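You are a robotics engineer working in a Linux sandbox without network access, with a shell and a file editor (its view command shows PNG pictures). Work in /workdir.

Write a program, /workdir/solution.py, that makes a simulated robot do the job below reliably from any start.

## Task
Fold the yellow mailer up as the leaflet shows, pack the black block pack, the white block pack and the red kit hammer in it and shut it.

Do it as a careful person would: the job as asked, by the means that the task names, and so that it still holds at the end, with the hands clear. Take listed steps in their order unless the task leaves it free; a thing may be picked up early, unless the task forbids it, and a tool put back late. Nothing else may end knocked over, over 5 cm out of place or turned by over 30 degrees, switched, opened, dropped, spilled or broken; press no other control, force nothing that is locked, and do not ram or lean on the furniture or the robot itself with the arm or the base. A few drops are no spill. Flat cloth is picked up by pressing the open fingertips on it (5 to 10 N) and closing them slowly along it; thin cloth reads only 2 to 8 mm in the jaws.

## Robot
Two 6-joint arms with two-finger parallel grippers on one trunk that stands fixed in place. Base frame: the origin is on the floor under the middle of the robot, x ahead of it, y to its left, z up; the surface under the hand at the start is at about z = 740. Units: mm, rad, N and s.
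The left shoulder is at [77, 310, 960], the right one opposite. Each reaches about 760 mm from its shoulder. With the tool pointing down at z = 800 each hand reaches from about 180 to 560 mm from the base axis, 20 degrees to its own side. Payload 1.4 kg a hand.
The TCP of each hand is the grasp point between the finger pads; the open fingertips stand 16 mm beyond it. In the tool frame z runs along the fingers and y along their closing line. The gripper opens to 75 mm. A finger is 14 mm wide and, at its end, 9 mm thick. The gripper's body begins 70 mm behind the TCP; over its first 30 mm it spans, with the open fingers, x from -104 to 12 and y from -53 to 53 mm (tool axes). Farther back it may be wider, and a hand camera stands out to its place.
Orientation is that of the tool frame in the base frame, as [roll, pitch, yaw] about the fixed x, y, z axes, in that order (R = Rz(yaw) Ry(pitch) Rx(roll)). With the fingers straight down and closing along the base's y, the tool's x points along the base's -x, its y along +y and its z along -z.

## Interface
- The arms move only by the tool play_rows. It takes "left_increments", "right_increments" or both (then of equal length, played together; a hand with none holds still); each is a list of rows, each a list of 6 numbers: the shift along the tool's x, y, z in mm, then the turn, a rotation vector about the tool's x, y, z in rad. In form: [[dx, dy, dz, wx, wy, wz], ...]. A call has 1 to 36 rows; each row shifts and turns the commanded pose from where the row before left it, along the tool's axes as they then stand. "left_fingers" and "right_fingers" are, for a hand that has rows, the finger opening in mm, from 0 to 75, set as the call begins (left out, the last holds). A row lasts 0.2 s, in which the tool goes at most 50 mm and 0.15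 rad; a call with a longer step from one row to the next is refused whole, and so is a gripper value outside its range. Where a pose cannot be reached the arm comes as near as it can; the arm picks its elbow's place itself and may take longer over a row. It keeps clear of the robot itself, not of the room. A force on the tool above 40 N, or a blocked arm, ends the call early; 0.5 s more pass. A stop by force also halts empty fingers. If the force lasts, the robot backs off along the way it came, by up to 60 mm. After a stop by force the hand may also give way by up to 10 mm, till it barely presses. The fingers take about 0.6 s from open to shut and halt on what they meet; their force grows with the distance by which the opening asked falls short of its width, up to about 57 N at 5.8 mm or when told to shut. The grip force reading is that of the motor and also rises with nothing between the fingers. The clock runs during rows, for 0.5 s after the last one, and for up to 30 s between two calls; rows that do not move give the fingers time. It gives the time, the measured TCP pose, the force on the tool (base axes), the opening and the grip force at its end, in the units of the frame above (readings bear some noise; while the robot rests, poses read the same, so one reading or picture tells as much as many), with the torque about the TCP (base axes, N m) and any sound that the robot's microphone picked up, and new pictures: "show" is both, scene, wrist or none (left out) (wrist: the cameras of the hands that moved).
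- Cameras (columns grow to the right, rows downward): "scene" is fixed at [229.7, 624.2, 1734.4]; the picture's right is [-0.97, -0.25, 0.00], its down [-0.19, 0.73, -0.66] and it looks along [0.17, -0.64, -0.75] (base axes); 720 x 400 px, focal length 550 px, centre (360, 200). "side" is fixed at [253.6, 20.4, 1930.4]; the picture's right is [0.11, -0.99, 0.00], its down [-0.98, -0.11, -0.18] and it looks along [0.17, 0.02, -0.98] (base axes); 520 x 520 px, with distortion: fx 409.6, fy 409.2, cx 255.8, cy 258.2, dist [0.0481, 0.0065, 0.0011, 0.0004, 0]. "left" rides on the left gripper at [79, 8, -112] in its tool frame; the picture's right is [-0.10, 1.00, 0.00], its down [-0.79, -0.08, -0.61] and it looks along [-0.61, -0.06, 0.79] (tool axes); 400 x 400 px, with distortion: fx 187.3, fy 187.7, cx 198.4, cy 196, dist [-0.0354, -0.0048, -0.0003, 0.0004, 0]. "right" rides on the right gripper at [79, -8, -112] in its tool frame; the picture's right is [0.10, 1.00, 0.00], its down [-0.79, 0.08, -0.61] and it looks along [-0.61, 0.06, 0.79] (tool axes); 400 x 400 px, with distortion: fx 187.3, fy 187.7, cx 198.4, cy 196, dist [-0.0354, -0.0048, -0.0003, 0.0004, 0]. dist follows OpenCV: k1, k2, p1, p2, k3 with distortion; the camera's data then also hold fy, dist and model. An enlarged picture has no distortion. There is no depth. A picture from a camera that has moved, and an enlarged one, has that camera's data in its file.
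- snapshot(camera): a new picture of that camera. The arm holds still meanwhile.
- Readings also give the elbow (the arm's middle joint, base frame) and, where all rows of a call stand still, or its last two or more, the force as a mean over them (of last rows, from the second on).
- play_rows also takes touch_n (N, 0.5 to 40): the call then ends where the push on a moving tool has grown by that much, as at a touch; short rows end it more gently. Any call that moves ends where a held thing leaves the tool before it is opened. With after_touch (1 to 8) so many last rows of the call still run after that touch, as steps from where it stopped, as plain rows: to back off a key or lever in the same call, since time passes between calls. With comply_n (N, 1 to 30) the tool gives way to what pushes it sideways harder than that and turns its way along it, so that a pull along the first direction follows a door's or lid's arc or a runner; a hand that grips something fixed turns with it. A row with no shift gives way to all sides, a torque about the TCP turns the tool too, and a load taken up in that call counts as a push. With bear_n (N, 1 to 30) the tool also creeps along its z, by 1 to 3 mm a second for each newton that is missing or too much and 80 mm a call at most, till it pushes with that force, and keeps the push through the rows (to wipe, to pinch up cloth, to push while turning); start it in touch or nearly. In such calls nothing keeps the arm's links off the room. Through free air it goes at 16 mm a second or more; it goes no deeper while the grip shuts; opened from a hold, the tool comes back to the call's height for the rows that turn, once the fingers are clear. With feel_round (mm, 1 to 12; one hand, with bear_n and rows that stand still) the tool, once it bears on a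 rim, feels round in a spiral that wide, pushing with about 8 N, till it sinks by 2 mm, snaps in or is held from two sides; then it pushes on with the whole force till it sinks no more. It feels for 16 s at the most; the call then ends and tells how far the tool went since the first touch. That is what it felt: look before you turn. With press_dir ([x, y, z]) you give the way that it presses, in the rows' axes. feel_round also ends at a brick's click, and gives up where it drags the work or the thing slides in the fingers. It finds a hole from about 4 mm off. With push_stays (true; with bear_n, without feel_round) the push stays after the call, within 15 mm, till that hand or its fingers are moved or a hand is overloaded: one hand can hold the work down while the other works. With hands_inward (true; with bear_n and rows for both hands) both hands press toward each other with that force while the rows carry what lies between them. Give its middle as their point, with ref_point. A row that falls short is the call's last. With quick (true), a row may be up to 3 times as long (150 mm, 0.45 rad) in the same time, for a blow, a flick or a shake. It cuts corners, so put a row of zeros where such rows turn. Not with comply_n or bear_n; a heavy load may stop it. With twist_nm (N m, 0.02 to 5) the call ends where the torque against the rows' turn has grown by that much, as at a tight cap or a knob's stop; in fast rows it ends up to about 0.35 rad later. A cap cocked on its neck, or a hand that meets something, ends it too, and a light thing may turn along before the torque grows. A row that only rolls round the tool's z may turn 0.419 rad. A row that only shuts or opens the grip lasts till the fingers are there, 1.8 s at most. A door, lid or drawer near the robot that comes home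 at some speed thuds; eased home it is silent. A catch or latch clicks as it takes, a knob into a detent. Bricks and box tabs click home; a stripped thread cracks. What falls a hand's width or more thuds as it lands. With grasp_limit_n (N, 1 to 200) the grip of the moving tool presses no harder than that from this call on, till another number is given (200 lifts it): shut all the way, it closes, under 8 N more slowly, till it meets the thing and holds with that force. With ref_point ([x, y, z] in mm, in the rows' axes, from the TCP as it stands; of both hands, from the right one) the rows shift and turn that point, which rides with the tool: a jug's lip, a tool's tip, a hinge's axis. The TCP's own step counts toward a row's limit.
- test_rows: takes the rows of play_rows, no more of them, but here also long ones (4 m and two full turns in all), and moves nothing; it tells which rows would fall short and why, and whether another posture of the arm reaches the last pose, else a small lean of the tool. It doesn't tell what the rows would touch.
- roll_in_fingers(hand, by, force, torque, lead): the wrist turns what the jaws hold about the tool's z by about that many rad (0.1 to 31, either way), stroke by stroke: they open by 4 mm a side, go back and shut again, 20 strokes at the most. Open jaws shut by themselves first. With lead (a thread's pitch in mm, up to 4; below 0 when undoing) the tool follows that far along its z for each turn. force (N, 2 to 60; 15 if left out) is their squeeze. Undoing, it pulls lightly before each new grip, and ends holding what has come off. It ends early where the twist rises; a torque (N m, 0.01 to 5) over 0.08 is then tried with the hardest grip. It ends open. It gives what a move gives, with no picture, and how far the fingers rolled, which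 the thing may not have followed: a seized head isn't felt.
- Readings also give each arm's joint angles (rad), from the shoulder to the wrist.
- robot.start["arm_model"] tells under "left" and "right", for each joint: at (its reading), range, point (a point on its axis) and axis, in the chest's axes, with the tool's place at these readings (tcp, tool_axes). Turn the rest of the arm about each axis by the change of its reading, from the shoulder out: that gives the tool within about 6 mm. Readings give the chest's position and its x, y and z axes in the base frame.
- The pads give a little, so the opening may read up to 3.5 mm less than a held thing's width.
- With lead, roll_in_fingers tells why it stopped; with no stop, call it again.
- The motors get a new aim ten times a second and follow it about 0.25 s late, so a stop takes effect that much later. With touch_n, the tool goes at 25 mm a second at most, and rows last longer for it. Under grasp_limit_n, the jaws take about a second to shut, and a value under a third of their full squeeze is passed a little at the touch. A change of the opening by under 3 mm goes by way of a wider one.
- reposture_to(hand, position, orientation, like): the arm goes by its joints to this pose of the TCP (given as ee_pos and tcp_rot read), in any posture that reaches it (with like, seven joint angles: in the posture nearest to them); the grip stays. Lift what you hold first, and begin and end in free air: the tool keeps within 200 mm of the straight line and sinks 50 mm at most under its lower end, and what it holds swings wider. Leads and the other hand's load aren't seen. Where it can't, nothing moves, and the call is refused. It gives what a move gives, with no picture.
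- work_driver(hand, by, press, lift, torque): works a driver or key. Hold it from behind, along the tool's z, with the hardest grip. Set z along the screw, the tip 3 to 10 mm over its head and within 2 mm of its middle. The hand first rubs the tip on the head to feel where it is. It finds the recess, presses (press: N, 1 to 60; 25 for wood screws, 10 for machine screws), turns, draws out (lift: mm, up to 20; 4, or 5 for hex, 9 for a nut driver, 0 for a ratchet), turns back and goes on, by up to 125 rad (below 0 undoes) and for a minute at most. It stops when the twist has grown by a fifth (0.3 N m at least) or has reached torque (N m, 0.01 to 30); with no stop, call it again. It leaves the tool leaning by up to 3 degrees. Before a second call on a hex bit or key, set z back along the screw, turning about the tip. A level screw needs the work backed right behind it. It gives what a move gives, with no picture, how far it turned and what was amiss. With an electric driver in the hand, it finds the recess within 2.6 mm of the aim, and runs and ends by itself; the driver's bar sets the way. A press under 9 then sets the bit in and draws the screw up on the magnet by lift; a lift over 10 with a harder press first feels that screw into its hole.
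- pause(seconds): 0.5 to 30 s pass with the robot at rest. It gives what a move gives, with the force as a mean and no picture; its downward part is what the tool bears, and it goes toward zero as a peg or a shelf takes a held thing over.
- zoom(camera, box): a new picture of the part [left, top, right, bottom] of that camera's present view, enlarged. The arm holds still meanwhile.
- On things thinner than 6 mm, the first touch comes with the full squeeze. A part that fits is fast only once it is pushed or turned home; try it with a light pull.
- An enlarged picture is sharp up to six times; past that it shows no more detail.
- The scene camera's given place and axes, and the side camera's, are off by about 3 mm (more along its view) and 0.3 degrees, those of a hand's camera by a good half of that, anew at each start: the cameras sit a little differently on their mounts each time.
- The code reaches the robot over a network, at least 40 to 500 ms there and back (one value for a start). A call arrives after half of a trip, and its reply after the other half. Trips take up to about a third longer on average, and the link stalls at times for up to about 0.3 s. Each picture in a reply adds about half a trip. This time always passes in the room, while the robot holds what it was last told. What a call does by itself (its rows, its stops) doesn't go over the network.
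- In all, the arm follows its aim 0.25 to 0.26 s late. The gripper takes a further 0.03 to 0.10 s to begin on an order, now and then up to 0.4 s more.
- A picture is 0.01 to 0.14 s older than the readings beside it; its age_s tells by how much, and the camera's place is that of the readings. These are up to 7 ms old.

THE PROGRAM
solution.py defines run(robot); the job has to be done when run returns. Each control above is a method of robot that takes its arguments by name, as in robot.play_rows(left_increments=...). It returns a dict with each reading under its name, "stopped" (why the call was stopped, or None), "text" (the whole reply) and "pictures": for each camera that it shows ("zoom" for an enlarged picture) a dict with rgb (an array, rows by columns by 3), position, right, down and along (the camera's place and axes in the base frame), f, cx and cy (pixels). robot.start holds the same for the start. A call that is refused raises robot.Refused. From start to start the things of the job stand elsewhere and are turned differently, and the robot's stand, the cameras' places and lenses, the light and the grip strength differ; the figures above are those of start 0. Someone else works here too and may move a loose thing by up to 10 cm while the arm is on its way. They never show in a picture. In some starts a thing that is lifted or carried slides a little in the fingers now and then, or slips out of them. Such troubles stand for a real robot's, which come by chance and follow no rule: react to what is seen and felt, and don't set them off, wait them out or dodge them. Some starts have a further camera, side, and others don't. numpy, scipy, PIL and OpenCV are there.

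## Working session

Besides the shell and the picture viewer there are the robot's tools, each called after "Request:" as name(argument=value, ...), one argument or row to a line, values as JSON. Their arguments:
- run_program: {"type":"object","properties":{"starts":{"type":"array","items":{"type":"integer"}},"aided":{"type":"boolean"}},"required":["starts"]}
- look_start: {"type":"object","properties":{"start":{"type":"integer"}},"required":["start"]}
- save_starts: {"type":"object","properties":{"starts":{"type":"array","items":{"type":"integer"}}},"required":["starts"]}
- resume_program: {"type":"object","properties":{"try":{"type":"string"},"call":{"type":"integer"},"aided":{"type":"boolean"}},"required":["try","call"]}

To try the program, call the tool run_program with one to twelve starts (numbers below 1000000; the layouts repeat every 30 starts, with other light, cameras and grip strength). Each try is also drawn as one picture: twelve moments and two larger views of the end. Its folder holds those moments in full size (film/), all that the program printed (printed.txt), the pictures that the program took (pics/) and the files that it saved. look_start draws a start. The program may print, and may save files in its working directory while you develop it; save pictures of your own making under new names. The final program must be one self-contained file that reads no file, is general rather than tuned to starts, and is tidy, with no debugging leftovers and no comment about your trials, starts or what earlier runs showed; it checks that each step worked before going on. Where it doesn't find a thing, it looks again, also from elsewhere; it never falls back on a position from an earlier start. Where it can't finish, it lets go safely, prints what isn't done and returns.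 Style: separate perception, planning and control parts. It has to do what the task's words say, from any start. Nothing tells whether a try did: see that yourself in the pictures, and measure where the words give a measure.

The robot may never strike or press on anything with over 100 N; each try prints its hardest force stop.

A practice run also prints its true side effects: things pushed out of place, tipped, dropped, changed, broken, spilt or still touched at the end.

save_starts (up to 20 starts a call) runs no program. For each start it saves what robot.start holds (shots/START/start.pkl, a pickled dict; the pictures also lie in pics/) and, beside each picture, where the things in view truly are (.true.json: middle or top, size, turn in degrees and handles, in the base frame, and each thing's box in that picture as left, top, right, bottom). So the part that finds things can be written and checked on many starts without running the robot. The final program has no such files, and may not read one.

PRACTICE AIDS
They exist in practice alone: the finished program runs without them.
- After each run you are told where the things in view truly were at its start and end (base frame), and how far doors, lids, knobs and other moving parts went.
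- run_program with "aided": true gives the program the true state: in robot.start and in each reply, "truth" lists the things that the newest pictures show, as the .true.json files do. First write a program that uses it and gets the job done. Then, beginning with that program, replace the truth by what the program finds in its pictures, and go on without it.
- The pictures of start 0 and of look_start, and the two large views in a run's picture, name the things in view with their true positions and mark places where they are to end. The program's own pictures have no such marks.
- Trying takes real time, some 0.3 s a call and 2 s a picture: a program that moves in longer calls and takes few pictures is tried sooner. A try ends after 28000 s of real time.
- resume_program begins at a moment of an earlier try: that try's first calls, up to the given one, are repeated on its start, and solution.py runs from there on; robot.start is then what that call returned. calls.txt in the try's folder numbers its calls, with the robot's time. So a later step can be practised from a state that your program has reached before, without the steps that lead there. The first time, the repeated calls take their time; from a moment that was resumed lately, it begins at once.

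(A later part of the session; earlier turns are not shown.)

```bash
cd /workdir/dev; sed -n 1,330p p5_moves.py
```

```text
# ---------------------------------------------------------------- planning: the moves that fold card

SETTING = 12
ON_CARD = (0.5, 6.5)
BACK_EAR = "left back ear"
LID_REACH, TUCK_REACH, TUCK_ROOT = 42, 40, 25


def pressing(force, point):
    return wrench((0, 0, -force), point)


def jaws(panel, reach, along, lean, side, camera):
    """Fingertips at `reach` from a crease and `along` it, lying in a plane that stands `lean` degrees off `panel`.

    The fingers point at the crease, slanted by `side` toward its +y; `camera` is the sign of the camera's y."""
    return panel @ frame(rot_y(-lean), (reach, along, 0)) @ frame(rot_z(-side) @ pointing((-1, 0, 0), (0, camera, 0)))


def span(angles, name, along, side, camera, lean, press, grip, hold=0):
    """Lift a flap off the table: one finger slides up to its edge and takes it, while the other pins the card behind the crease.

    The grip is kept just under what would make the pinning finger slip."""
    crease = crease_frames(angles)[name]
    outward, length = crease[:3, 0], PANELS[name].length
    opening = min(75, length + 6)
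    start = jaws(crease, length + 1 - opening / 2, along, 88, side, camera)
    toe, heel = apply(crease, (length + 5, along, -CARD / 2)), apply(crease, (length - opening - 4, along, CARD / 2))
    touch = ("table", *PANELS)

    def turned(degrees):
        return hinge(heel, crease[:3, 1], -degrees) @ start

    def sliding(out):
        return Way(shifted(hinge(toe, crease[:3, 1], 1) @ start, out * outward), pressing(4, toe), angles)

    landing, up = sliding(6), dict(angles, **{name: lean})
    swing = [Way(turned(a), pressing(np.interp(a, (12, 32), (press, 14)), heel), dict(angles, **{name: a}))
             for a in np.linspace(4, lean, 12)]
    return [
        Step("over", [Way(shifted(landing.pose, z * UP), angles=angles) for z in (60, 11)], opening, touch=touch),
        Step("touch", [Way(landing.pose), landing], opening, pace=3, touch=touch),
        Step("slide", [sliding(out) for out in np.linspace(0, -4, 6)], opening, pace=3, touch=touch),
        Step("press", [Way(start, wrench(-press * (UP + 0.2 * outward), start[:3, 3]))], opening, touch=touch),
        Step("close", [Way(start, pressing(press, start[:3, 3]))], 0, 70, grip=grip, touch=touch, rows=7, holds=(25, 80)),
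        Step("span", swing, None, 70, touch=touch, hold=hold),
        Step("open", [Way(turned(lean), pressing(2, heel), up), Way(shifted(turned(lean), 5 * (UP - outward)))], 75, touch=touch),
        Step("away", [Way(shifted(turned(0.7 * lean), 60 * UP), angles=dict(angles, **{name: set_angle(lean)}))], 75,
             pace=20, touch=touch),
    ]


def seize(angles, name, to, depth, along, side, camera, grips=(200,), press=0, least=26):
    """Pinch a raised flap with jaws that stand at the angle `to`; as they shut, the flap rises to that angle."""
    crease = crease_frames(dict(angles, **{name: 0}))[name]
    length = PANELS[name].length
    rest = angles[name]
    touch = ("table", name, PANELS[name].parent)

    def width(angle):
        return depth * np.tan(np.radians(to - angle)) + CARD

    def pose(angle, offset):
        edge = crease @ frame(origin=(length * cos(angle), 0, length * sin(angle)))
        return jaws(edge @ frame(rot_y(-to), rot_y(-to) @ (0, 0, offset - CARD / 2)), -depth, along, 0, side, camera)

    opening = min(75, max(least, width(rest) + 14))
    start = pose(rest, width(rest) / 2)
    load = pressing(press, apply(crease, (0, along, 0))) / (to - rest)
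    steps = [Step("over", [Way(backed(start, depth + d), angles=angles) for d in (20, 4)], opening, touch=touch),
             Step("down", [Way(start)], opening, pace=5, touch=touch),
             Step("close", [Way(start)], 0, width(rest), grip=12, touch=touch, rows=5)]
    marks = np.linspace(rest, to, len(grips) + 1)
    for grip, low, high in zip(grips, marks, marks[1:]):
        ways = [Way(pose(a, width(a) / 2), (a - rest) * load, dict(angles, **{name: a})) for a in np.linspace(low, high, 6)]
        steps.append(Step("squeeze", ways, 0, width(high), grip=grip, touch=touch))
    steps[-1].holds = (0.5, 12)
    return steps


def swing(name, course, reach, along, side, camera, loads, touch=()):
    """Carry a pinched panel through a course of crease angles."""
    ways = [Way(jaws(crease_frames(angles)[name], reach, along, 0, side, camera), load, angles)
            for angles, load in zip(course, loads)]
    return Step("swing", ways, None, 3, touch=(name, *touch), holds=(0.5, 12))


def let_go(way, opening, distance=55, touch=()):
    return [Step("let go", [Way(way.pose, angles=way.angles)], opening, touch=touch, rows=2),
            Step("away", [Way(backed(way.pose, distance))], opening, pace=15, touch=touch)]


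def course(angles, names, marks, stride=6):
    """Crease angles from mark to mark, in small strides."""
    marks = np.array(marks, float).reshape(len(marks), -1)
    rows = [marks[0]]
    for a, b in zip(marks, marks[1:]):
        rows += list(np.linspace(a, b, int(np.ceil(abs(b - a).max() / stride)) + 1)[1:])
    return [dict(angles, **dict(zip(names, row))) for row in rows]


def holding(angles, kept, names):
    """The moments that hold these creases at their angles."""
    frames = crease_frames(angles)
    return wrench(moment=sum(-frames[n][:3, 1] * crease_moment(n, angles[n], kept.get(n, 0)) for n in names))


def swing_back_wall(marks, angles, side, kept=0, stride=6):
    """Carry the back wall by its pinched left ear past marks of the wall's and the ear's angles."""
    def load(state):
        press = np.interp(crease_moment("back", state["back"], kept), (0, 270, 400, 440), (1, 2, 6, 9))
        return holding(state, {"back": kept}, ("back",)) + wrench((-0.2 * press, 0, -press), (66.5, 106, 0))

    states = course(angles, ("back", BACK_EAR), marks, stride)
    return swing(BACK_EAR, states, 45, -52, side, 1, [load(state) for state in states])


def seize_back_wall(angles, side):
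    """The steps that pinch the back wall's left ear, and the wall's and the ear's angles then."""
    to = max(angles[BACK_EAR] + 3, np.interp(angles["back"], (0, 30), (52, 35)))
    return seize(angles, BACK_EAR, to, PANELS[BACK_EAR].length - 45, -52, side, 1), (angles["back"], to)


def lift_back_wall(angles, side):
    """Bend the back wall up part of the way, which makes the blank shorter, but so far that the lid cannot tip it over."""
    steps, start = seize_back_wall(angles, side)
    if angles["back"] > 31:
        return steps
    return steps + [swing_back_wall([start, (35, 35), (90, 24)], angles, side),
                    swing_back_wall([(90, 24), (44, 38)], angles, side, kept=43)]


def raise_back_wall(angles, side):
    """Swing the back wall far over by its left ear, so that it springs back to nearly upright."""
    steps, start = seize_back_wall(angles, side)
    marks = [(30, 35), (60, 15), (90, 0), (115, -15), (135, -32), (148, -45)]
    further = swing_back_wall([(148, -45), (154, -45)], angles, side, stride=2)
    for way in further.ways:
        way.load = pressing(3, (66.5, 106, 0))
    return steps + [swing_back_wall([start] + [mark for mark in marks if mark[0] > start[0] + 12], angles, side), further,
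                    Step("ease", further.ways[::-1], None, 3, pace=6, touch=further.touch),
                    swing_back_wall([(142, -40), (120, -22), (92, -8)], angles, side, kept=86, stride=10)]


def lean_on_wall(angles, rotation, along=-45, force=18, reach=56):
    """Press on the back wall while the other hand holds it folded over, and let go of it again."""
    def way(back, push):
        state = dict(angles, back=back, lid=min(0, 1.8 * (150 - back)))
        panel = crease_frames(state)["back"]
        load = wrench(push * np.array([-sin(11), 0, -cos(11)]), apply(panel, (reach, along, 0)))
        return Way(fingertip_on(panel, reach, along, rotation), load, state)

    start, touch = way(138, 0).pose, ("back", "lid")
    lean = [way(back, push) for back, push in zip(np.linspace(142, 158, 5), np.linspace(8, force, 5))]
    return [Step("over", [Way(backed(start, d), angles=dict(angles, back=140)) for d in (60, 12)], 0, touch=touch),
            Step("touch", [way(140, 5), lean[0]], 0, pace=4, touch=touch),
            Step("lean", lean[1:], 0, pace=4, touch=touch, hold=SETTING),
            Step("off", [way(150, 8), way(142, 2), Way(start), Way(backed(start, 70))], 0, pace=6, touch=touch)]


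def raise_front_wall(angles, along, side, camera, to=88, depth=24):
    """Swing the front wall far over, so that it springs back to nearly upright."""
    over = course(angles, ("front",), [to, 152])
    back = course(angles, ("front",), [152, 88], 10)[1:]
    reach = PANELS["front"].length - depth

    def load(state, kept):
        press = np.interp(crease_moment("front", state["front"], kept), (0, 270, 440), (1, 4, 9))
        return holding(state, {"front": kept}, ("front",)) + pressing(press, (-66.5, -along, 0))

    grips = (20, 32, 200) if to - angles["front"] > 50 else (200,)
    there, home = (swing("front", part, reach, along, side, camera, [load(state, kept) for state in part])
                   for part, kept in ((over, 0), (back, 86)))
    there.hold = SETTING
    return seize(angles, "front", to, depth, along, side, camera, grips) + [there, home]


def stand_up(angles, name, along, side, camera, press, to):
    """Pinch a flap that stands a little off the table and fold it past upright; it ends held at its ease."""
    depth = np.clip(PANELS[name].length * sin(angles[name]) - 7, 17, 21)
    there, back = course(angles, (name,), [to, 102]), course(angles, (name,), [102, 60], 14)[1:]
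    down = pressing(press, apply(crease_frames(angles)[name], (0, along, 0)))
    loads = [holding(state, {name: kept}, (name,)) + down for part, kept in ((there, 0), (back, 50)) for state in part]
    return seize(angles, name, to, depth, along, side, camera, (24, 200), press=press) + [
        swing(name, there + back, PANELS[name].length - depth, along, side, camera, loads)]


def span_ear(angles, side=-15):
    return span(dict(angles, **{BACK_EAR: 0}), BACK_EAR, -35, side, 1, 60, 19, 13)


def stand_ear(angles, side=-15):
    return stand_up(angles, BACK_EAR, -28, side, 1, 0.5, 68)


def span_front(angles, along=30, side=9):
    return span(dict(angles, front=0), "front", along, side, -1, 46, 21, 15, SETTING)


def stand_front(angles, along=30, side=15):
    return stand_up(angles, "front", along, side, 1, 3, 66)


def pinch(angles, name, reach, along, side, camera, opening=36):
    """Take hold of a panel that stands free."""
    pose = jaws(crease_frames(angles)[name], reach, along, 0, side, camera)
    return [Step("over", [Way(backed(pose, 70), angles=angles), Way(backed(pose, 35))], opening),
            Step("down", [Way(pose)], opening, pace=7, touch=(name,)),
            Step("close", [Way(pose)], 0, 3, grip=200, touch=(name,), rows=6, holds=ON_CARD)]


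def hold_front_wall(angles, hand, to, side=32):
    """Pinch the front wall near one end and set it upright, so that the hand can hold and carry the box."""
    states, s = course(angles, ("front",), [angles["front"], to + 0.01]), SIGN[hand]
    grip = (47, -58 * s, side * s, -s)
    return pinch(angles, "front", *grip) + [swing("front", states, *grip, [NO_LOAD] * len(states))]


def drag(shift, rotation, force=9):
    """Slide the flat blank over the table under the shut fingertips."""
    start, touch = frame(rotation, (0, 0, 3)), ("table", *PANELS)
    end = shifted(start, shift + min(0.3 * np.linalg.norm(shift), 18) * unit(shift))

    def way(pose, press, pull=0):
        return Way(pose, wrench(pull * unit(shift) - press * UP, pose[:3, 3]))

    return [Step("over", [Way(shifted(start, z * UP)) for z in (60, 10)], 0, touch=touch),
            Step("press", [Way(start), way(start, force)], 0, pace=3, touch=touch),
            Step("drag", [way(pose, force, 0.4 * force) for pose in (start, end)], 0, pace=8, touch=touch),
            Step("off", [way(end, force / 2), Way(end), Way(shifted(end, 50 * UP))], 0, touch=touch)]


def fingertip_on(panel, reach, along, rotation, middle=0, half=8):
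    """The pose in which a fingertip, turned so, touches a panel's underside at this point.

    The tip lies within `half` of `middle` on the closing line: by default it is that of the shut fingers."""
    normal = panel[:3, 2]
    support = abs(normal @ rotation) @ (7, half, 0)
    return frame(rotation, apply(panel, (reach, along, -CARD / 2)) - support * normal - middle * rotation[:, 1])


def leaning(toward, tilt, roll):
    """A hand that leans by `tilt` toward a heading; with no roll its camera is on the upper side."""
    return rot_z(toward) @ rot_y(tilt) @ DOWN @ rot_z(roll)


def push_way(state, name, reach, along, rotation, moments=None, middle=0, half=8):
    """A fingertip on a panel's underside that puts these moments on creases, as far as its friction lets it."""
    frames = crease_frames(state)
    panel = frames[name]
    pose = fingertip_on(panel, reach, along, rotation, middle, half)
    if not moments:
        return Way(pose, angles=state)
    point = apply(panel, (reach, along, 0))
    normal, slide = moments[name] / reach * panel[:3, 2], np.zeros(3)
    for other, moment in moments.items():
        if other != name:
            lever = np.cross(point - frames[other][:3, 3], frames[other][:3, 1])
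            flat = lever - lever @ panel[:3, 2] * panel[:3, 2]
            slide += flat * (moment - lever @ normal) / (flat @ flat + 100)
    slide *= min(1, 0.65 * np.linalg.norm(normal) / (np.linalg.norm(slide) + 1e-9))
    return Way(pose, wrench(normal + slide, point), state)


def between(first, last, share):
    return leaning(*(first + np.subtract(last, first) * np.clip(share, 0, 1)))


def push_round(angles, name, first, last, most, reach=48, along=24):
    """Push an ear round with the shut fingers, and ease off as it springs back."""
    kept, rest = set_angle(most, held=True), angles[name]
    along = np.copysign(along, PANELS[name].corners[:, 1].mean())

    def way(angle, kept=None):
        moments = None if kept is None else {name: crease_moment(name, angle, kept)}
        if moments:
            moments[PANELS[name].parent] = 25
        return push_way(dict(angles, **{name: angle}), name, reach, along, between(first, last, angle / most), moments)

    start, end = shifted(way(rest).pose, -23 * crease_frames(angles)[name][:3, 2]), way(kept - 17).pose
    there = Step("push", [way(a, rest) for a in np.linspace(rest, most, 18)], 0, touch=(name,), hold=SETTING)
    beside = shifted(start, 26 * crease_frames(angles)[name][:3, 0])
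    return [Step("over", [Way(backed(beside, 60), angles=angles), Way(backed(beside, 30)), Way(beside), Way(start)], 0), there,
            Step("back", [way(a, kept) for a in np.linspace(most, kept, 6)], 0, touch=(name,)),
            Step("away", [Way(end), Way(backed(end, 70))], 0, pace=15, touch=(name,))]


def crease_tuck(angles, along, side, camera, most=122, lid=-32, depth=38):
    """Pinch the tuck and bend it over, leaning the lid back meanwhile; then bend the lid upright again."""
    reach, to, kept = PANELS["tuck"].length - depth, max(28, angles["tuck"] + 6), set_angle(most, held=True)
    over = course(angles, ("tuck", "lid"), [(to, angles["lid"]), (most, lid)])
    back = course(angles, ("tuck", "lid"), [(most, lid), (kept + 10, -10), (kept, 14), (kept, 2)], 10)[1:]

    def load(state, rest):
        frames = crease_frames(state)
        moments = {name: crease_moment(name, state[name], rest.get(name, 0)) for name in ("lid", "tuck")}
        push = (moments["lid"] - moments["tuck"]) / PANELS["lid"].length
        return holding(state, rest, ("tuck",)) + wrench(push * frames["lid"][:3, 2], frames["tuck"][:3, 3])

    there, home = (swing("tuck", part, reach, along, side, camera, [load(state, rest) for state in part], ("lid",))
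                   for part, rest in ((over, {}), (back, {"tuck": kept, "lid": -6})))
    there.hold = SETTING
    return (seize(angles, "tuck", to, depth, along, side, camera, least=60) + [there, home]
            + let_go(home.ways[-1], 40, depth + 15, ("tuck",)))


def fold_wing(angles, side, lean, pitch, along, most=126, reach=44, opening=66):
    """Push a wing of the lid round with one finger, then squeeze it flat against the lid, so that it stays upright.

    The lid gives way at first, and must be back up when the wing nears the rim."""
    s, name = SIDES[side], f"{side} wing"
    rest, lid = angles.get(name, 0), angles.get("lid", 0)
    touch = (name, "lid")

    def way(angle, pushing=True):
        give = np.interp(angle - rest, (0, 15, 45, 80, 105), (6, 24, 20, 4, 0)) if pushing and rest < 30 else 0
        rotation = rot_y(-pitch * np.clip(1 - angle / 110, 0, 1)) @ rot_x(-s * lean) @ DOWN @ rot_z(90 * s)
        state = dict(angles, lid=lid + give, **{name: angle})
        moments = {name: crease_moment(name, angle, rest), "lid": 5 * give} if pushing else None
        way = push_way(state, name, reach, -s * along, rotation, moments, -np.sign(rotation[0, 1]) * (opening / 2 + 4), 4)
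        way.angles = dict(state, lid=lid + give / 2)
        return way

    start = shifted(way(rest, False).pose, -19 * crease_frames(angles)[name][:3, 2])
    there = [way(a) for a in np.linspace(rest, most, 20)]
    beside = shifted(start, 26 * crease_frames(angles)[name][:3, 0])
    end = there[-1].pose
    shut = shifted(end, (crease_frames(angles)["lid"][0, 3] - 3 - end[0, 3], 0, 0))
```

```bash
cd /workdir; ls -d tries/102* 2>/dev/null || ls -d */102* ; cat dev/p3_things.py; cat dev/planx.py
```

```text
runs/102_start155
runs/102_start158
runs/102_start20
runs/102_start21
runs/102_start22
runs/102_start23
runs/102_start24
runs/102_start25
runs/102_start26
runs/102_start27
runs/102_start28
runs/102_start29


# ---------------------------------------------------------------- perception: the things on the table

def closed(image, diameter):
    return cv2.morphologyEx(image.astype(np.float32), cv2.MORPH_CLOSE, disc(diameter))


def opened(image, diameter):
    return cv2.morphologyEx(image.astype(np.float32), cv2.MORPH_OPEN, disc(diameter))


def distance_to(cells):
    return np.clip(cv2.distanceTransform(np.uint8(~cells), cv2.DIST_L2, 5) - 0.5, 0, 999)


def level_grid(low, high, height, cell):
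    """Points of a level plane; rows run along x and columns along y."""
    x, y = np.meshgrid(np.arange(low[0], high[0], cell), np.arange(low[1], high[1], cell), indexing="ij")
    return np.dstack([x, y, np.full(x.shape, height)])


def from_above(view, grid, nearby=0.55):
    """A view's colours on a level grid, and where it looks down on that grid steeply enough; `nearby` is the slope needed close by."""
    pixels, ray = view.pixels(grid), grid - view.camera[:3, 3]
    distance = np.linalg.norm(ray, axis=2)
    steep = -ray[..., 2] > np.interp(distance, (300, 400), (nearby, 0.55)) * distance
    return sample(view.rgb, pixels) + 1, (sample(view.clear, pixels) > 0.99) & steep


def looks_red(rgb, cell):
    return (rgb[..., 0] > 1.9 * rgb[..., 1]) & (rgb[..., 2] > 0.55 * rgb[..., 1])


def looks_black(rgb, cell):
    """Dark and grey, with yellow print on it."""
    bright = np.percentile(rgb[..., 1][rgb[..., 1] > 2], 85) if rgb[..., 1].max() > 2 else 255
    dark = (rgb.max(2) < 0.52 * bright) & (rgb[..., 2] > 0.36 * rgb[..., 0])
    yellow = rgb[..., 2] < 0.62 * np.minimum(rgb[..., 0], rgb[..., 1])
    return closed((dark | yellow) * closed(dark, 30 / cell), 6 / cell)


def looks_white(rgb, cell):
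    ground = closed(rgb, 12 / cell)
    return (ground[..., 2] > 0.74 * ground[..., 0]) & (ground[..., 2] > 80) & ~looks_red(rgb, cell)


class Item:
    """A thing to pack. Its x axis runs along it; `shape` is made of rectangles (x from, x to, half the width).

    `sure` is the fit from which it counts as found, and `slot` is its place in the box."""

    def __init__(self, looks, sure, shape, face_height, grip_at, slot):
        self.looks, self.sure, self.shape, self.face_height, self.grip_at, self.slot = looks, sure, shape, face_height, grip_at, slot
        self.width = 2 * shape[0][2]
        self.outline = np.array([(x, y, 0) for low, high, half in shape for y in (-half, half)
                                 for x in np.linspace(low, high, int((high - low) / 15) + 2)])

    def beyond(self, yaw, cell):
        """How far (mm) the points of a small grid lie outside the thing's outline."""
        points = level_grid((-80, -80), (80.1, 80.1), 0, cell) @ rot_z(yaw)
        return np.min([np.maximum(abs(points[..., 0] - (low + high) / 2) - (high - low) / 2, abs(points[..., 1]) - half)
                       for low, high, half in self.shape], 0)

    def evidence(self, rgb, cell):
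        return 2.0 * self.looks(rgb, cell)[..., None] - 1

    def pattern(self, yaw, cell):
        """Weights that favour the thing's face and shun a rim around it."""
        beyond = self.beyond(yaw, cell) - 1
        inside = np.clip(0.5 - beyond / cell, 0, 1)
        rim = (1 - inside) * (beyond < 11)
        return (inside / inside.sum() - rim / rim.sum()) / 2

    def find(self, view, ground, middle, reach):
        """Its pose, if it lies at the height `ground` within reach of a point, and how well it fits, up to 1."""
        yaws, low, high = np.arange(0, 180 * len(self.shape), 5), np.subtract(middle, reach), np.add(middle, reach)
        for cell in (2.5, 1):
            rgb, seen = from_above(view, level_grid(low - 80, high + 80, ground + self.face_height, cell), 0.35)
            evidence = np.float32(self.evidence(rgb, cell) * seen[..., None])
            found = []
            for yaw in yaws:
                scores = cv2.matchTemplate(evidence, np.float32(self.pattern(yaw, cell)), cv2.TM_CCORR)
                found.append((scores.max(), yaw, np.unravel_index(scores.argmax(), scores.shape)))
            score, yaw, index = max(found)
            middle = low + cell * np.array(index)
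            low, high, yaws = middle - 5, middle + 5, yaw + np.arange(-5, 5.1, 1)
        return frame(rot_z(yaw), (*middle, ground)), score


class PaleItem(Item):
    """A thing that may have the colour of what it lies on, and is known by the shade all round its face."""

    def evidence(self, rgb, cell):
        slope = np.dstack(np.gradient(cv2.GaussianBlur(np.log(rgb[..., 2] + 20), (0, 0), 1 / cell))) / cell
        return np.dstack([super().evidence(rgb, cell), slope / np.sqrt((slope ** 2).sum(2, keepdims=True) + 0.01 ** 2)])

    def pattern(self, yaw, cell):
        inside = np.clip(0.5 - self.beyond(yaw, cell) / 3, 0, 1)
        slope = np.dstack(np.gradient(inside))
        return np.dstack([0.2 * inside / inside.sum(), 0.8 * slope / np.linalg.norm(slope, axis=2).sum()])


BOARD = TABLE + 8
ITEMS = {
    "black block pack": Item(looks_black, 0.6, [(-44, 44, 27)], 10, 0, frame(origin=(3, -36, CARD))),
    "white block pack": PaleItem(looks_white, 0.84, [(-44, 44, 27)], 17, 0, frame(origin=(3, 36, CARD))),
    "red kit hammer": Item(looks_red, 0.42, [(-60, 44, 5), (44, 60, 29)], 8, 16, frame(rot_y(-15) @ rot_z(-90), (5, 0, CARD + 22))),
}


class Clutter:
    """What else stands on the table: all that has not the table's colour.

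    Cloth is taken to be high and wide things to be higher; the leaflet leans back."""

    CORNER, CELL = np.array([150, -850]), 5

    def __init__(self, views, place):
        grid = level_grid(self.CORNER, (900, 550), TABLE, self.CELL)
        local = apply(inverse(place), grid) * (1, 1, 0)
        off_card = np.min([panel.distance(apply(inverse(panel.flat), local)) for panel in PANELS.values()], 0)
        bare, cloth, shown = np.zeros((3, *off_card.shape))
        for view in views:
            rgb, seen = from_above(view, grid)
            tint = np.log(rgb[..., :2] / rgb[..., 2:])
            around = seen & (grid[..., 0] > place[0, 3] - 100) & (off_card > 15) & (off_card < 45)
            if around.sum() > 150:
                alike = np.linalg.norm(tint - np.median(tint[around], 0), axis=2) < 0.22
                lit = rgb[..., 1] > 0.55 * np.median(rgb[around][:, 1])
                bare += seen * opened(alike & lit | (off_card < 9) | ~seen, 7)
                cloth += seen * (sample(view.card, view.pixels(grid)) - 0.5)
                shown += seen
        taken = (bare <= 0.25 * shown) & (off_card > 9)
        ahead = (off_card > 9) & (abs(grid[..., 1] - place[1, 3]) < 350)
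        self.edge = grid[(ahead & ~taken).sum(1) > 0.6 * ahead.sum(1), 0, 0].min(initial=300)
        taken = opened(taken & (grid[..., 0] > self.edge + 15), 3) > 0
        behind = taken & (grid[..., 0] > place[0, 3] + 250) & (abs(grid[..., 1] - place[1, 3] + 70) < 150)
        self.back = grid[behind.sum(1) * self.CELL > 150, 0, 0].min(initial=900)
        beside = (grid[..., 1] > place[1, 3] + 400) & (shown > 0)
        self.layers = [(height, self.CELL * (distance_to(cells) - distance_to(~cells)))
                       for height, cells in ((27, taken), (65, opened(taken & (cloth > 0), 7) > 0), (220, opened(taken & beside, 33) > 0))]

    def gap(self, balls):
        """The least room (mm) between these spheres and the clutter."""
        balls = balls.reshape(-1, 4)
        cells = np.clip((balls[:, :2] - self.CORNER) / self.CELL, 0, np.array(self.layers[0][1].shape) - 1)
        gaps = [0.9 * (self.back + 0.4 * (balls[:, 2] - TABLE) - balls[:, 0])]
        for height, distances in self.layers:
            beside, above = sample(distances, cells[None, :, ::-1])[0], balls[:, 2] - TABLE - height
            gaps.append(np.where((beside > 0) & (above > 0), np.hypot(beside, above), np.maximum(beside, above + 2 * np.minimum(above, 0))))
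        return (np.min(gaps, 0) - balls[:, 3]).min()
import glob,os,pickle,time,sys,json
os.chdir('/tmp')
exec(''.join(open(f).read() for f in sorted(glob.glob('/workdir/dev/p[0-9]_*.py'))))
np.set_printoptions(precision=1,suppress=True,linewidth=200)
def MM(x,y,yaw): return frame(rot_z(yaw),(x,y,740))
def brief(o,n=2): return ' | '.join('%d %s@%s'%x for x in sorted(o)[:n])
def draw(S,v,k=1):
    im=cv2.resize((v.picture['rgb']*(.6+.4*v.clear[...,None])).astype(np.uint8),None,fx=k,fy=k,interpolation=cv2.INTER_CUBIC)
    c=Contours(panel_poses(S.place,S.angles),v.camera[:3,3]); c.project(v); o,p=c.find(v,3)
    for uv,f,s,oo,pp,g in zip(c.pixels,c.free,c.shown,o,p,c.gain):
        if s: cv2.circle(im,[int(x) for x in (uv+.5)*k],1,((0,160,0) if f else (0,0,255)) if pp>(.1 if f else .06) and abs(oo)<2*np.hypot(.5/g,.7) else (255,0,0),-1)
    return im
def sheet(ims,cols,name='/workdir/pics/m.png'):
    ims=ims+[0*ims[0]]*(-len(ims)%cols); cv2.imwrite(name,np.vstack([np.hstack(ims[i:i+cols]) for i in range(0,len(ims),cols)])[...,::-1])
def load_survey(run):
    raw,T,G=pickle.load(open(f'/workdir/runs/{run}/survey.pkl','rb')); return [View(*r) for r in raw],T,G
def short(n): return ''.join(w[0] for w in n.split()) if ' ' in n else n[0].upper()
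def unplain(d):
    S=Sight(); vars(S).update(d); S.angles=dict(S.angles); S.errors={h:ArmErrors(h,v) for h,v in d['ev'].items()}; return S
def load_look(f,i=0):
    got,M,A=pickle.load(open(f,'rb')); pre,raw,worked,_=got[i]
    return unplain(pre),[View(*r) for r in raw],worked,M,A
def looks(*runs): return [f for r in runs for f in sorted(glob.glob(f'/workdir/runs/{r}/look*.pkl'),key=lambda f:(f.split('/')[-2],int(f.split('look')[-1][:-4])))]
class Rb: pass
def job(run,call):
    """A Job restored from a saved state, for planning offline."""
    j,si,c,a=pickle.load(open(f'/workdir/runs/{run}/s{call}.pkl','rb')); J=Job.__new__(Job); vars(J).update(j); J.sight=unplain(si)
    J.clutter=Clutter.__new__(Clutter); vars(J.clutter).update(c); J.arms=Arms.__new__(Arms); vars(J.arms).update(a); J.arms.errors=J.sight.errors; return J
def profile(room,step,every=1):
    for w in step.ways[::every]:
        j=solve_joints(room.hand,(room.place@w.pose)[None])[0]; b=arm_balls(room.hand,j,step.width); bl=moved_balls(inverse(room.place),b)[0]; fr=crease_frames(w.angles or room.angles)
        g=sorted(((p.distance(apply(inverse(fr[n]),bl[:,:3]))-bl[:,3]).min(),short(n),(p.distance(apply(inverse(fr[n]),bl[:,:3]))-bl[:,3]).argmin()) for n,p in PANELS.items() if n not in step.touch)[:2]
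        yield w,' '.join('%s %.0f #%d'%(n,d,i) for d,n,i in g)+' table %.0f clut %.0f reach %.0f'%((bl[:,2]-bl[:,3]).min(),room.clutter.gap(b),room.reach(room.place@w.pose))
```

```bash
cd /workdir; ls runs/102_start22 runs/102_start22/film; ls runs/102_start22/pics | head -5;  ls runs/102_start22/pics | tail -5; ls runs/102_start29 ; ls runs/102_start29/pics | wc -l; sed -n 1,200p dev/p6_arms.py
```

```text
runs/102_start22:
calls.txt
film
film.png
pics
printed.txt
solution.py

runs/102_start22/film:
00_0s.png
01_39s.png
02_92s.png
03_137s.png
04_209s.png
05_329s.png
06_464s.png
07_734s.png
08_874s.png
09_1029s.png
10_1269s.png
11_1479s.png
000_left.json
000_left.png
000_right.json
000_right.png
000_scene.json
582_left.png
584_left.json
584_left.png
586_left.json
586_left.png
calls.txt
film
film.png
pics
printed.txt
solution.py
180


# ---------------------------------------------------------------- control

class Trouble(Exception):
    """A step did not go as planned."""


class Slipped(Trouble):
    """The robot stopped because something went out from between the fingers."""


class Arms:
    """Moves the fingertips along true poses in the base frame, allowing for the arms' errors and softness."""

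    def __init__(self, robot, errors):
        self.robot, self.reply, self.errors, self.heard = robot, robot.start, errors, ""
        self.command = {hand: read_tip(self.reply, hand) for hand in HANDS}
        self.load = {hand: NO_LOAD for hand in HANDS}
        self.adrift = set()

    def call(self, control, **arguments):
        try:
            reply = getattr(self.robot, control)(**arguments)
        except self.robot.Refused as refusal:
            raise Trouble(str(refusal)) from refusal
        if "time" in reply:
            self.reply = reply
            self.heard += "".join(line for line in reply["text"].splitlines() if line.startswith("heard"))
        return reply

    def joints(self, hand):
        return read_joints(self.reply, hand)

    def tip(self, hand):
        return self.errors[hand].true_tip(self.joints(hand))

    def width(self, hand):
        return self.reply[hand + "_width"]

    def balls(self, hand):
        return arm_balls(hand, self.joints(hand) + self.errors[hand].zeros, self.width(hand))

    def view(self, camera, picture):
        """A picture that was taken just now, made ready for measuring."""
        arms = np.vstack([arm_balls(hand, self.joints(hand), self.width(hand)) if hand == camera else self.balls(hand)
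                          for hand in HANDS])
        if camera not in HANDS:
            return View(picture, arms)
        view = View(picture, arms, camera, self.joints(camera), read_tip(self.reply, camera))
        view.camera = self.errors[camera].true_camera(view.joints, view.mount)
        return view

    def snapshot(self, camera):
        return self.view(camera, self.call("snapshot", camera=camera)["pictures"][camera])

    def aim(self, hand):
        """The true pose that the hand is told to hold, less the lead that makes its load."""
        joints = solve_joints(hand, self.command[hand])[0]
        bend = np.zeros(6)
        for _ in range(3):
            bend = joint_bends(hand, joints - bend + self.errors[hand].zeros, self.load[hand])
        return self.errors[hand].true_tip(joints - bend)

    def shortfall(self, hand, direction):
        """The further force along a direction that would bring the fingertips level with their aim."""
        return direction @ (self.aim(hand) - self.tip(hand))[:3, 3] / (direction @ compliance(hand, self.joints(hand)) @ direction)

    def follow(self, paths, pace=10, least=1, **options):
        """Play ways, given in the base frame, for one hand or for both in step; raises Trouble where the robot stops."""
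        last, poses = [Way(self.aim(hand), self.load[hand]) for hand in paths], {hand: [] for hand in paths}
        for ways in zip(*paths.values()):
            strides = np.max([(*gap(a.pose, b.pose), np.linalg.norm(b.load[:3] - a.load[:3])) for a, b in zip(last, ways)], 0)
            count = int(np.ceil(max(*strides / (pace, 6.5, 2), 0.1)))
            for hand, a, b in zip(paths, last, ways):
                for share in np.arange(1, count + 1) / count:
                    joints = self.errors[hand].motor_joints(blend(a.pose, b.pose, share), a.load + share * (b.load - a.load))
                    poses[hand].append(forward(hand, joints))
                self.load[hand] = b.load
            last = ways
        self.send({hand: rows + rows[-1:] * (least - len(rows)) for hand, rows in poses.items()}, **options)

    def send(self, poses, **options):
        """Play commanded poses as rows; a step that is too long for one row is split."""
        pairs = {hand: list(zip([self.command[hand], *rows], rows)) for hand, rows in poses.items()}
        splits = np.max([[1 + int(max(np.divide(gap(*pair), (46, 8.4)))) for pair in rows] for rows in pairs.values()], 0)
        poses = {hand: [blend(*pair, part / count) for pair, count in zip(rows, splits) for part in range(1, count + 1)]
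                 for hand, rows in pairs.items()}
        for first in range(0, splits.sum(), 36):
            increments, ends = {}, {}
            for hand, row_poses in poses.items():
                chain = [self.command[hand], *row_poses[first:first + 36]]
                changes = [TIP @ inverse(a) @ b @ inverse(TIP) for a, b in zip(chain, chain[1:])]
                increments[hand + "_increments"] = [[float(x) for x in (*change[:3, 3], *rotvec(change))] for change in changes]
                ends[hand] = chain[-1]
            reply = self.call("play_rows", **increments, **options)
            self.command.update(ends)
            if "out of reach" in reply["text"]:
                self.adrift.update(poses)
            if reply["stopped"]:
                self.adrift.update(HANDS)
                for hand in HANDS:
                    self.command[hand], self.load[hand] = read_tip(reply, hand), NO_LOAD
                raise (Slipped if "left the tool" in reply["stopped"] else Trouble)(reply["stopped"])

    def realign(self, hand):
        """In free air: where the robot's commanded pose may have parted from the one kept here, make them one again."""
        distance, angle = gap(self.command[hand], read_tip(self.reply, hand))
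        if hand in self.adrift or distance > 9 or angle > 3:
            if distance > 25:
                self.command[hand] = read_tip(self.reply, hand)
            pose = self.command[hand] @ inverse(TIP)
            self.call("reposture_to", hand=hand, position=pose[:3, 3].tolist(), like=list(self.reply[hand + "_joint angles"]),
                      orientation=Rotation.from_matrix(pose[:3, :3]).as_euler("xyz").tolist())
            self.adrift.discard(hand)

    def play(self, place, **steps):
        """Carry out a step, planned in the frame `place`, for one hand or one for each, and check how it ends."""
        options, paths = {}, {}
        for hand, step in steps.items():
            paths[hand] = [Way(place @ way.pose, move_wrench(place, way.load)) for way in step.ways]
            if step.fingers is not None:
                options[hand + "_fingers"] = float(step.fingers)
            if step.grip:
                options["grasp_limit_n"] = step.grip
        timing = min(step.pace for step in steps.values()), max(step.rows for step in steps.values())
        ends = {hand: paths[hand][-1:] if hand in paths else [Way(self.aim(hand), self.load[hand])] for hand in HANDS}
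        try:
            self.follow(paths, *timing, **options)
        except Slipped:
            if any(step.holds for step in steps.values()):
                raise
            self.follow(ends, *timing, **options)
        for hand, step in steps.items():
            if step.holds and not step.holds[0] < self.width(hand) < step.holds[1]:
                raise Trouble(f"the {hand} fingers do not hold what they should")
            if gap(self.aim(hand), self.tip(hand))[0] > step.slack:
                raise Trouble(f"the {hand} hand is held back")
            if step.hold:
                self.call("pause", seconds=step.hold)

    def glide(self, hand, stations, opening=None):
        """Go through free air by the joints, past stations given as true poses."""
        joints, poses = solve_joints(hand, self.command[hand])[0], []
        for station in stations:
            target = self.errors[hand].motor_joints(station, NO_LOAD)
            fine = [forward(hand, q) for q in np.linspace(joints, target, 9)]
            strides = np.array([gap(a, b) for a, b in zip(fine, fine[1:])]).max(0) * 8
            count = int(np.ceil(max(strides[0] / 35, strides[1] / 7.5, 0.1)))
            poses += [forward(hand, q) for q in np.linspace(joints, target, count + 1)[1:]]
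            joints = target
        self.load[hand] = NO_LOAD
        self.send({hand: poses}, **({} if opening is None else {hand + "_fingers": float(opening)}))
        self.realign(hand)
```

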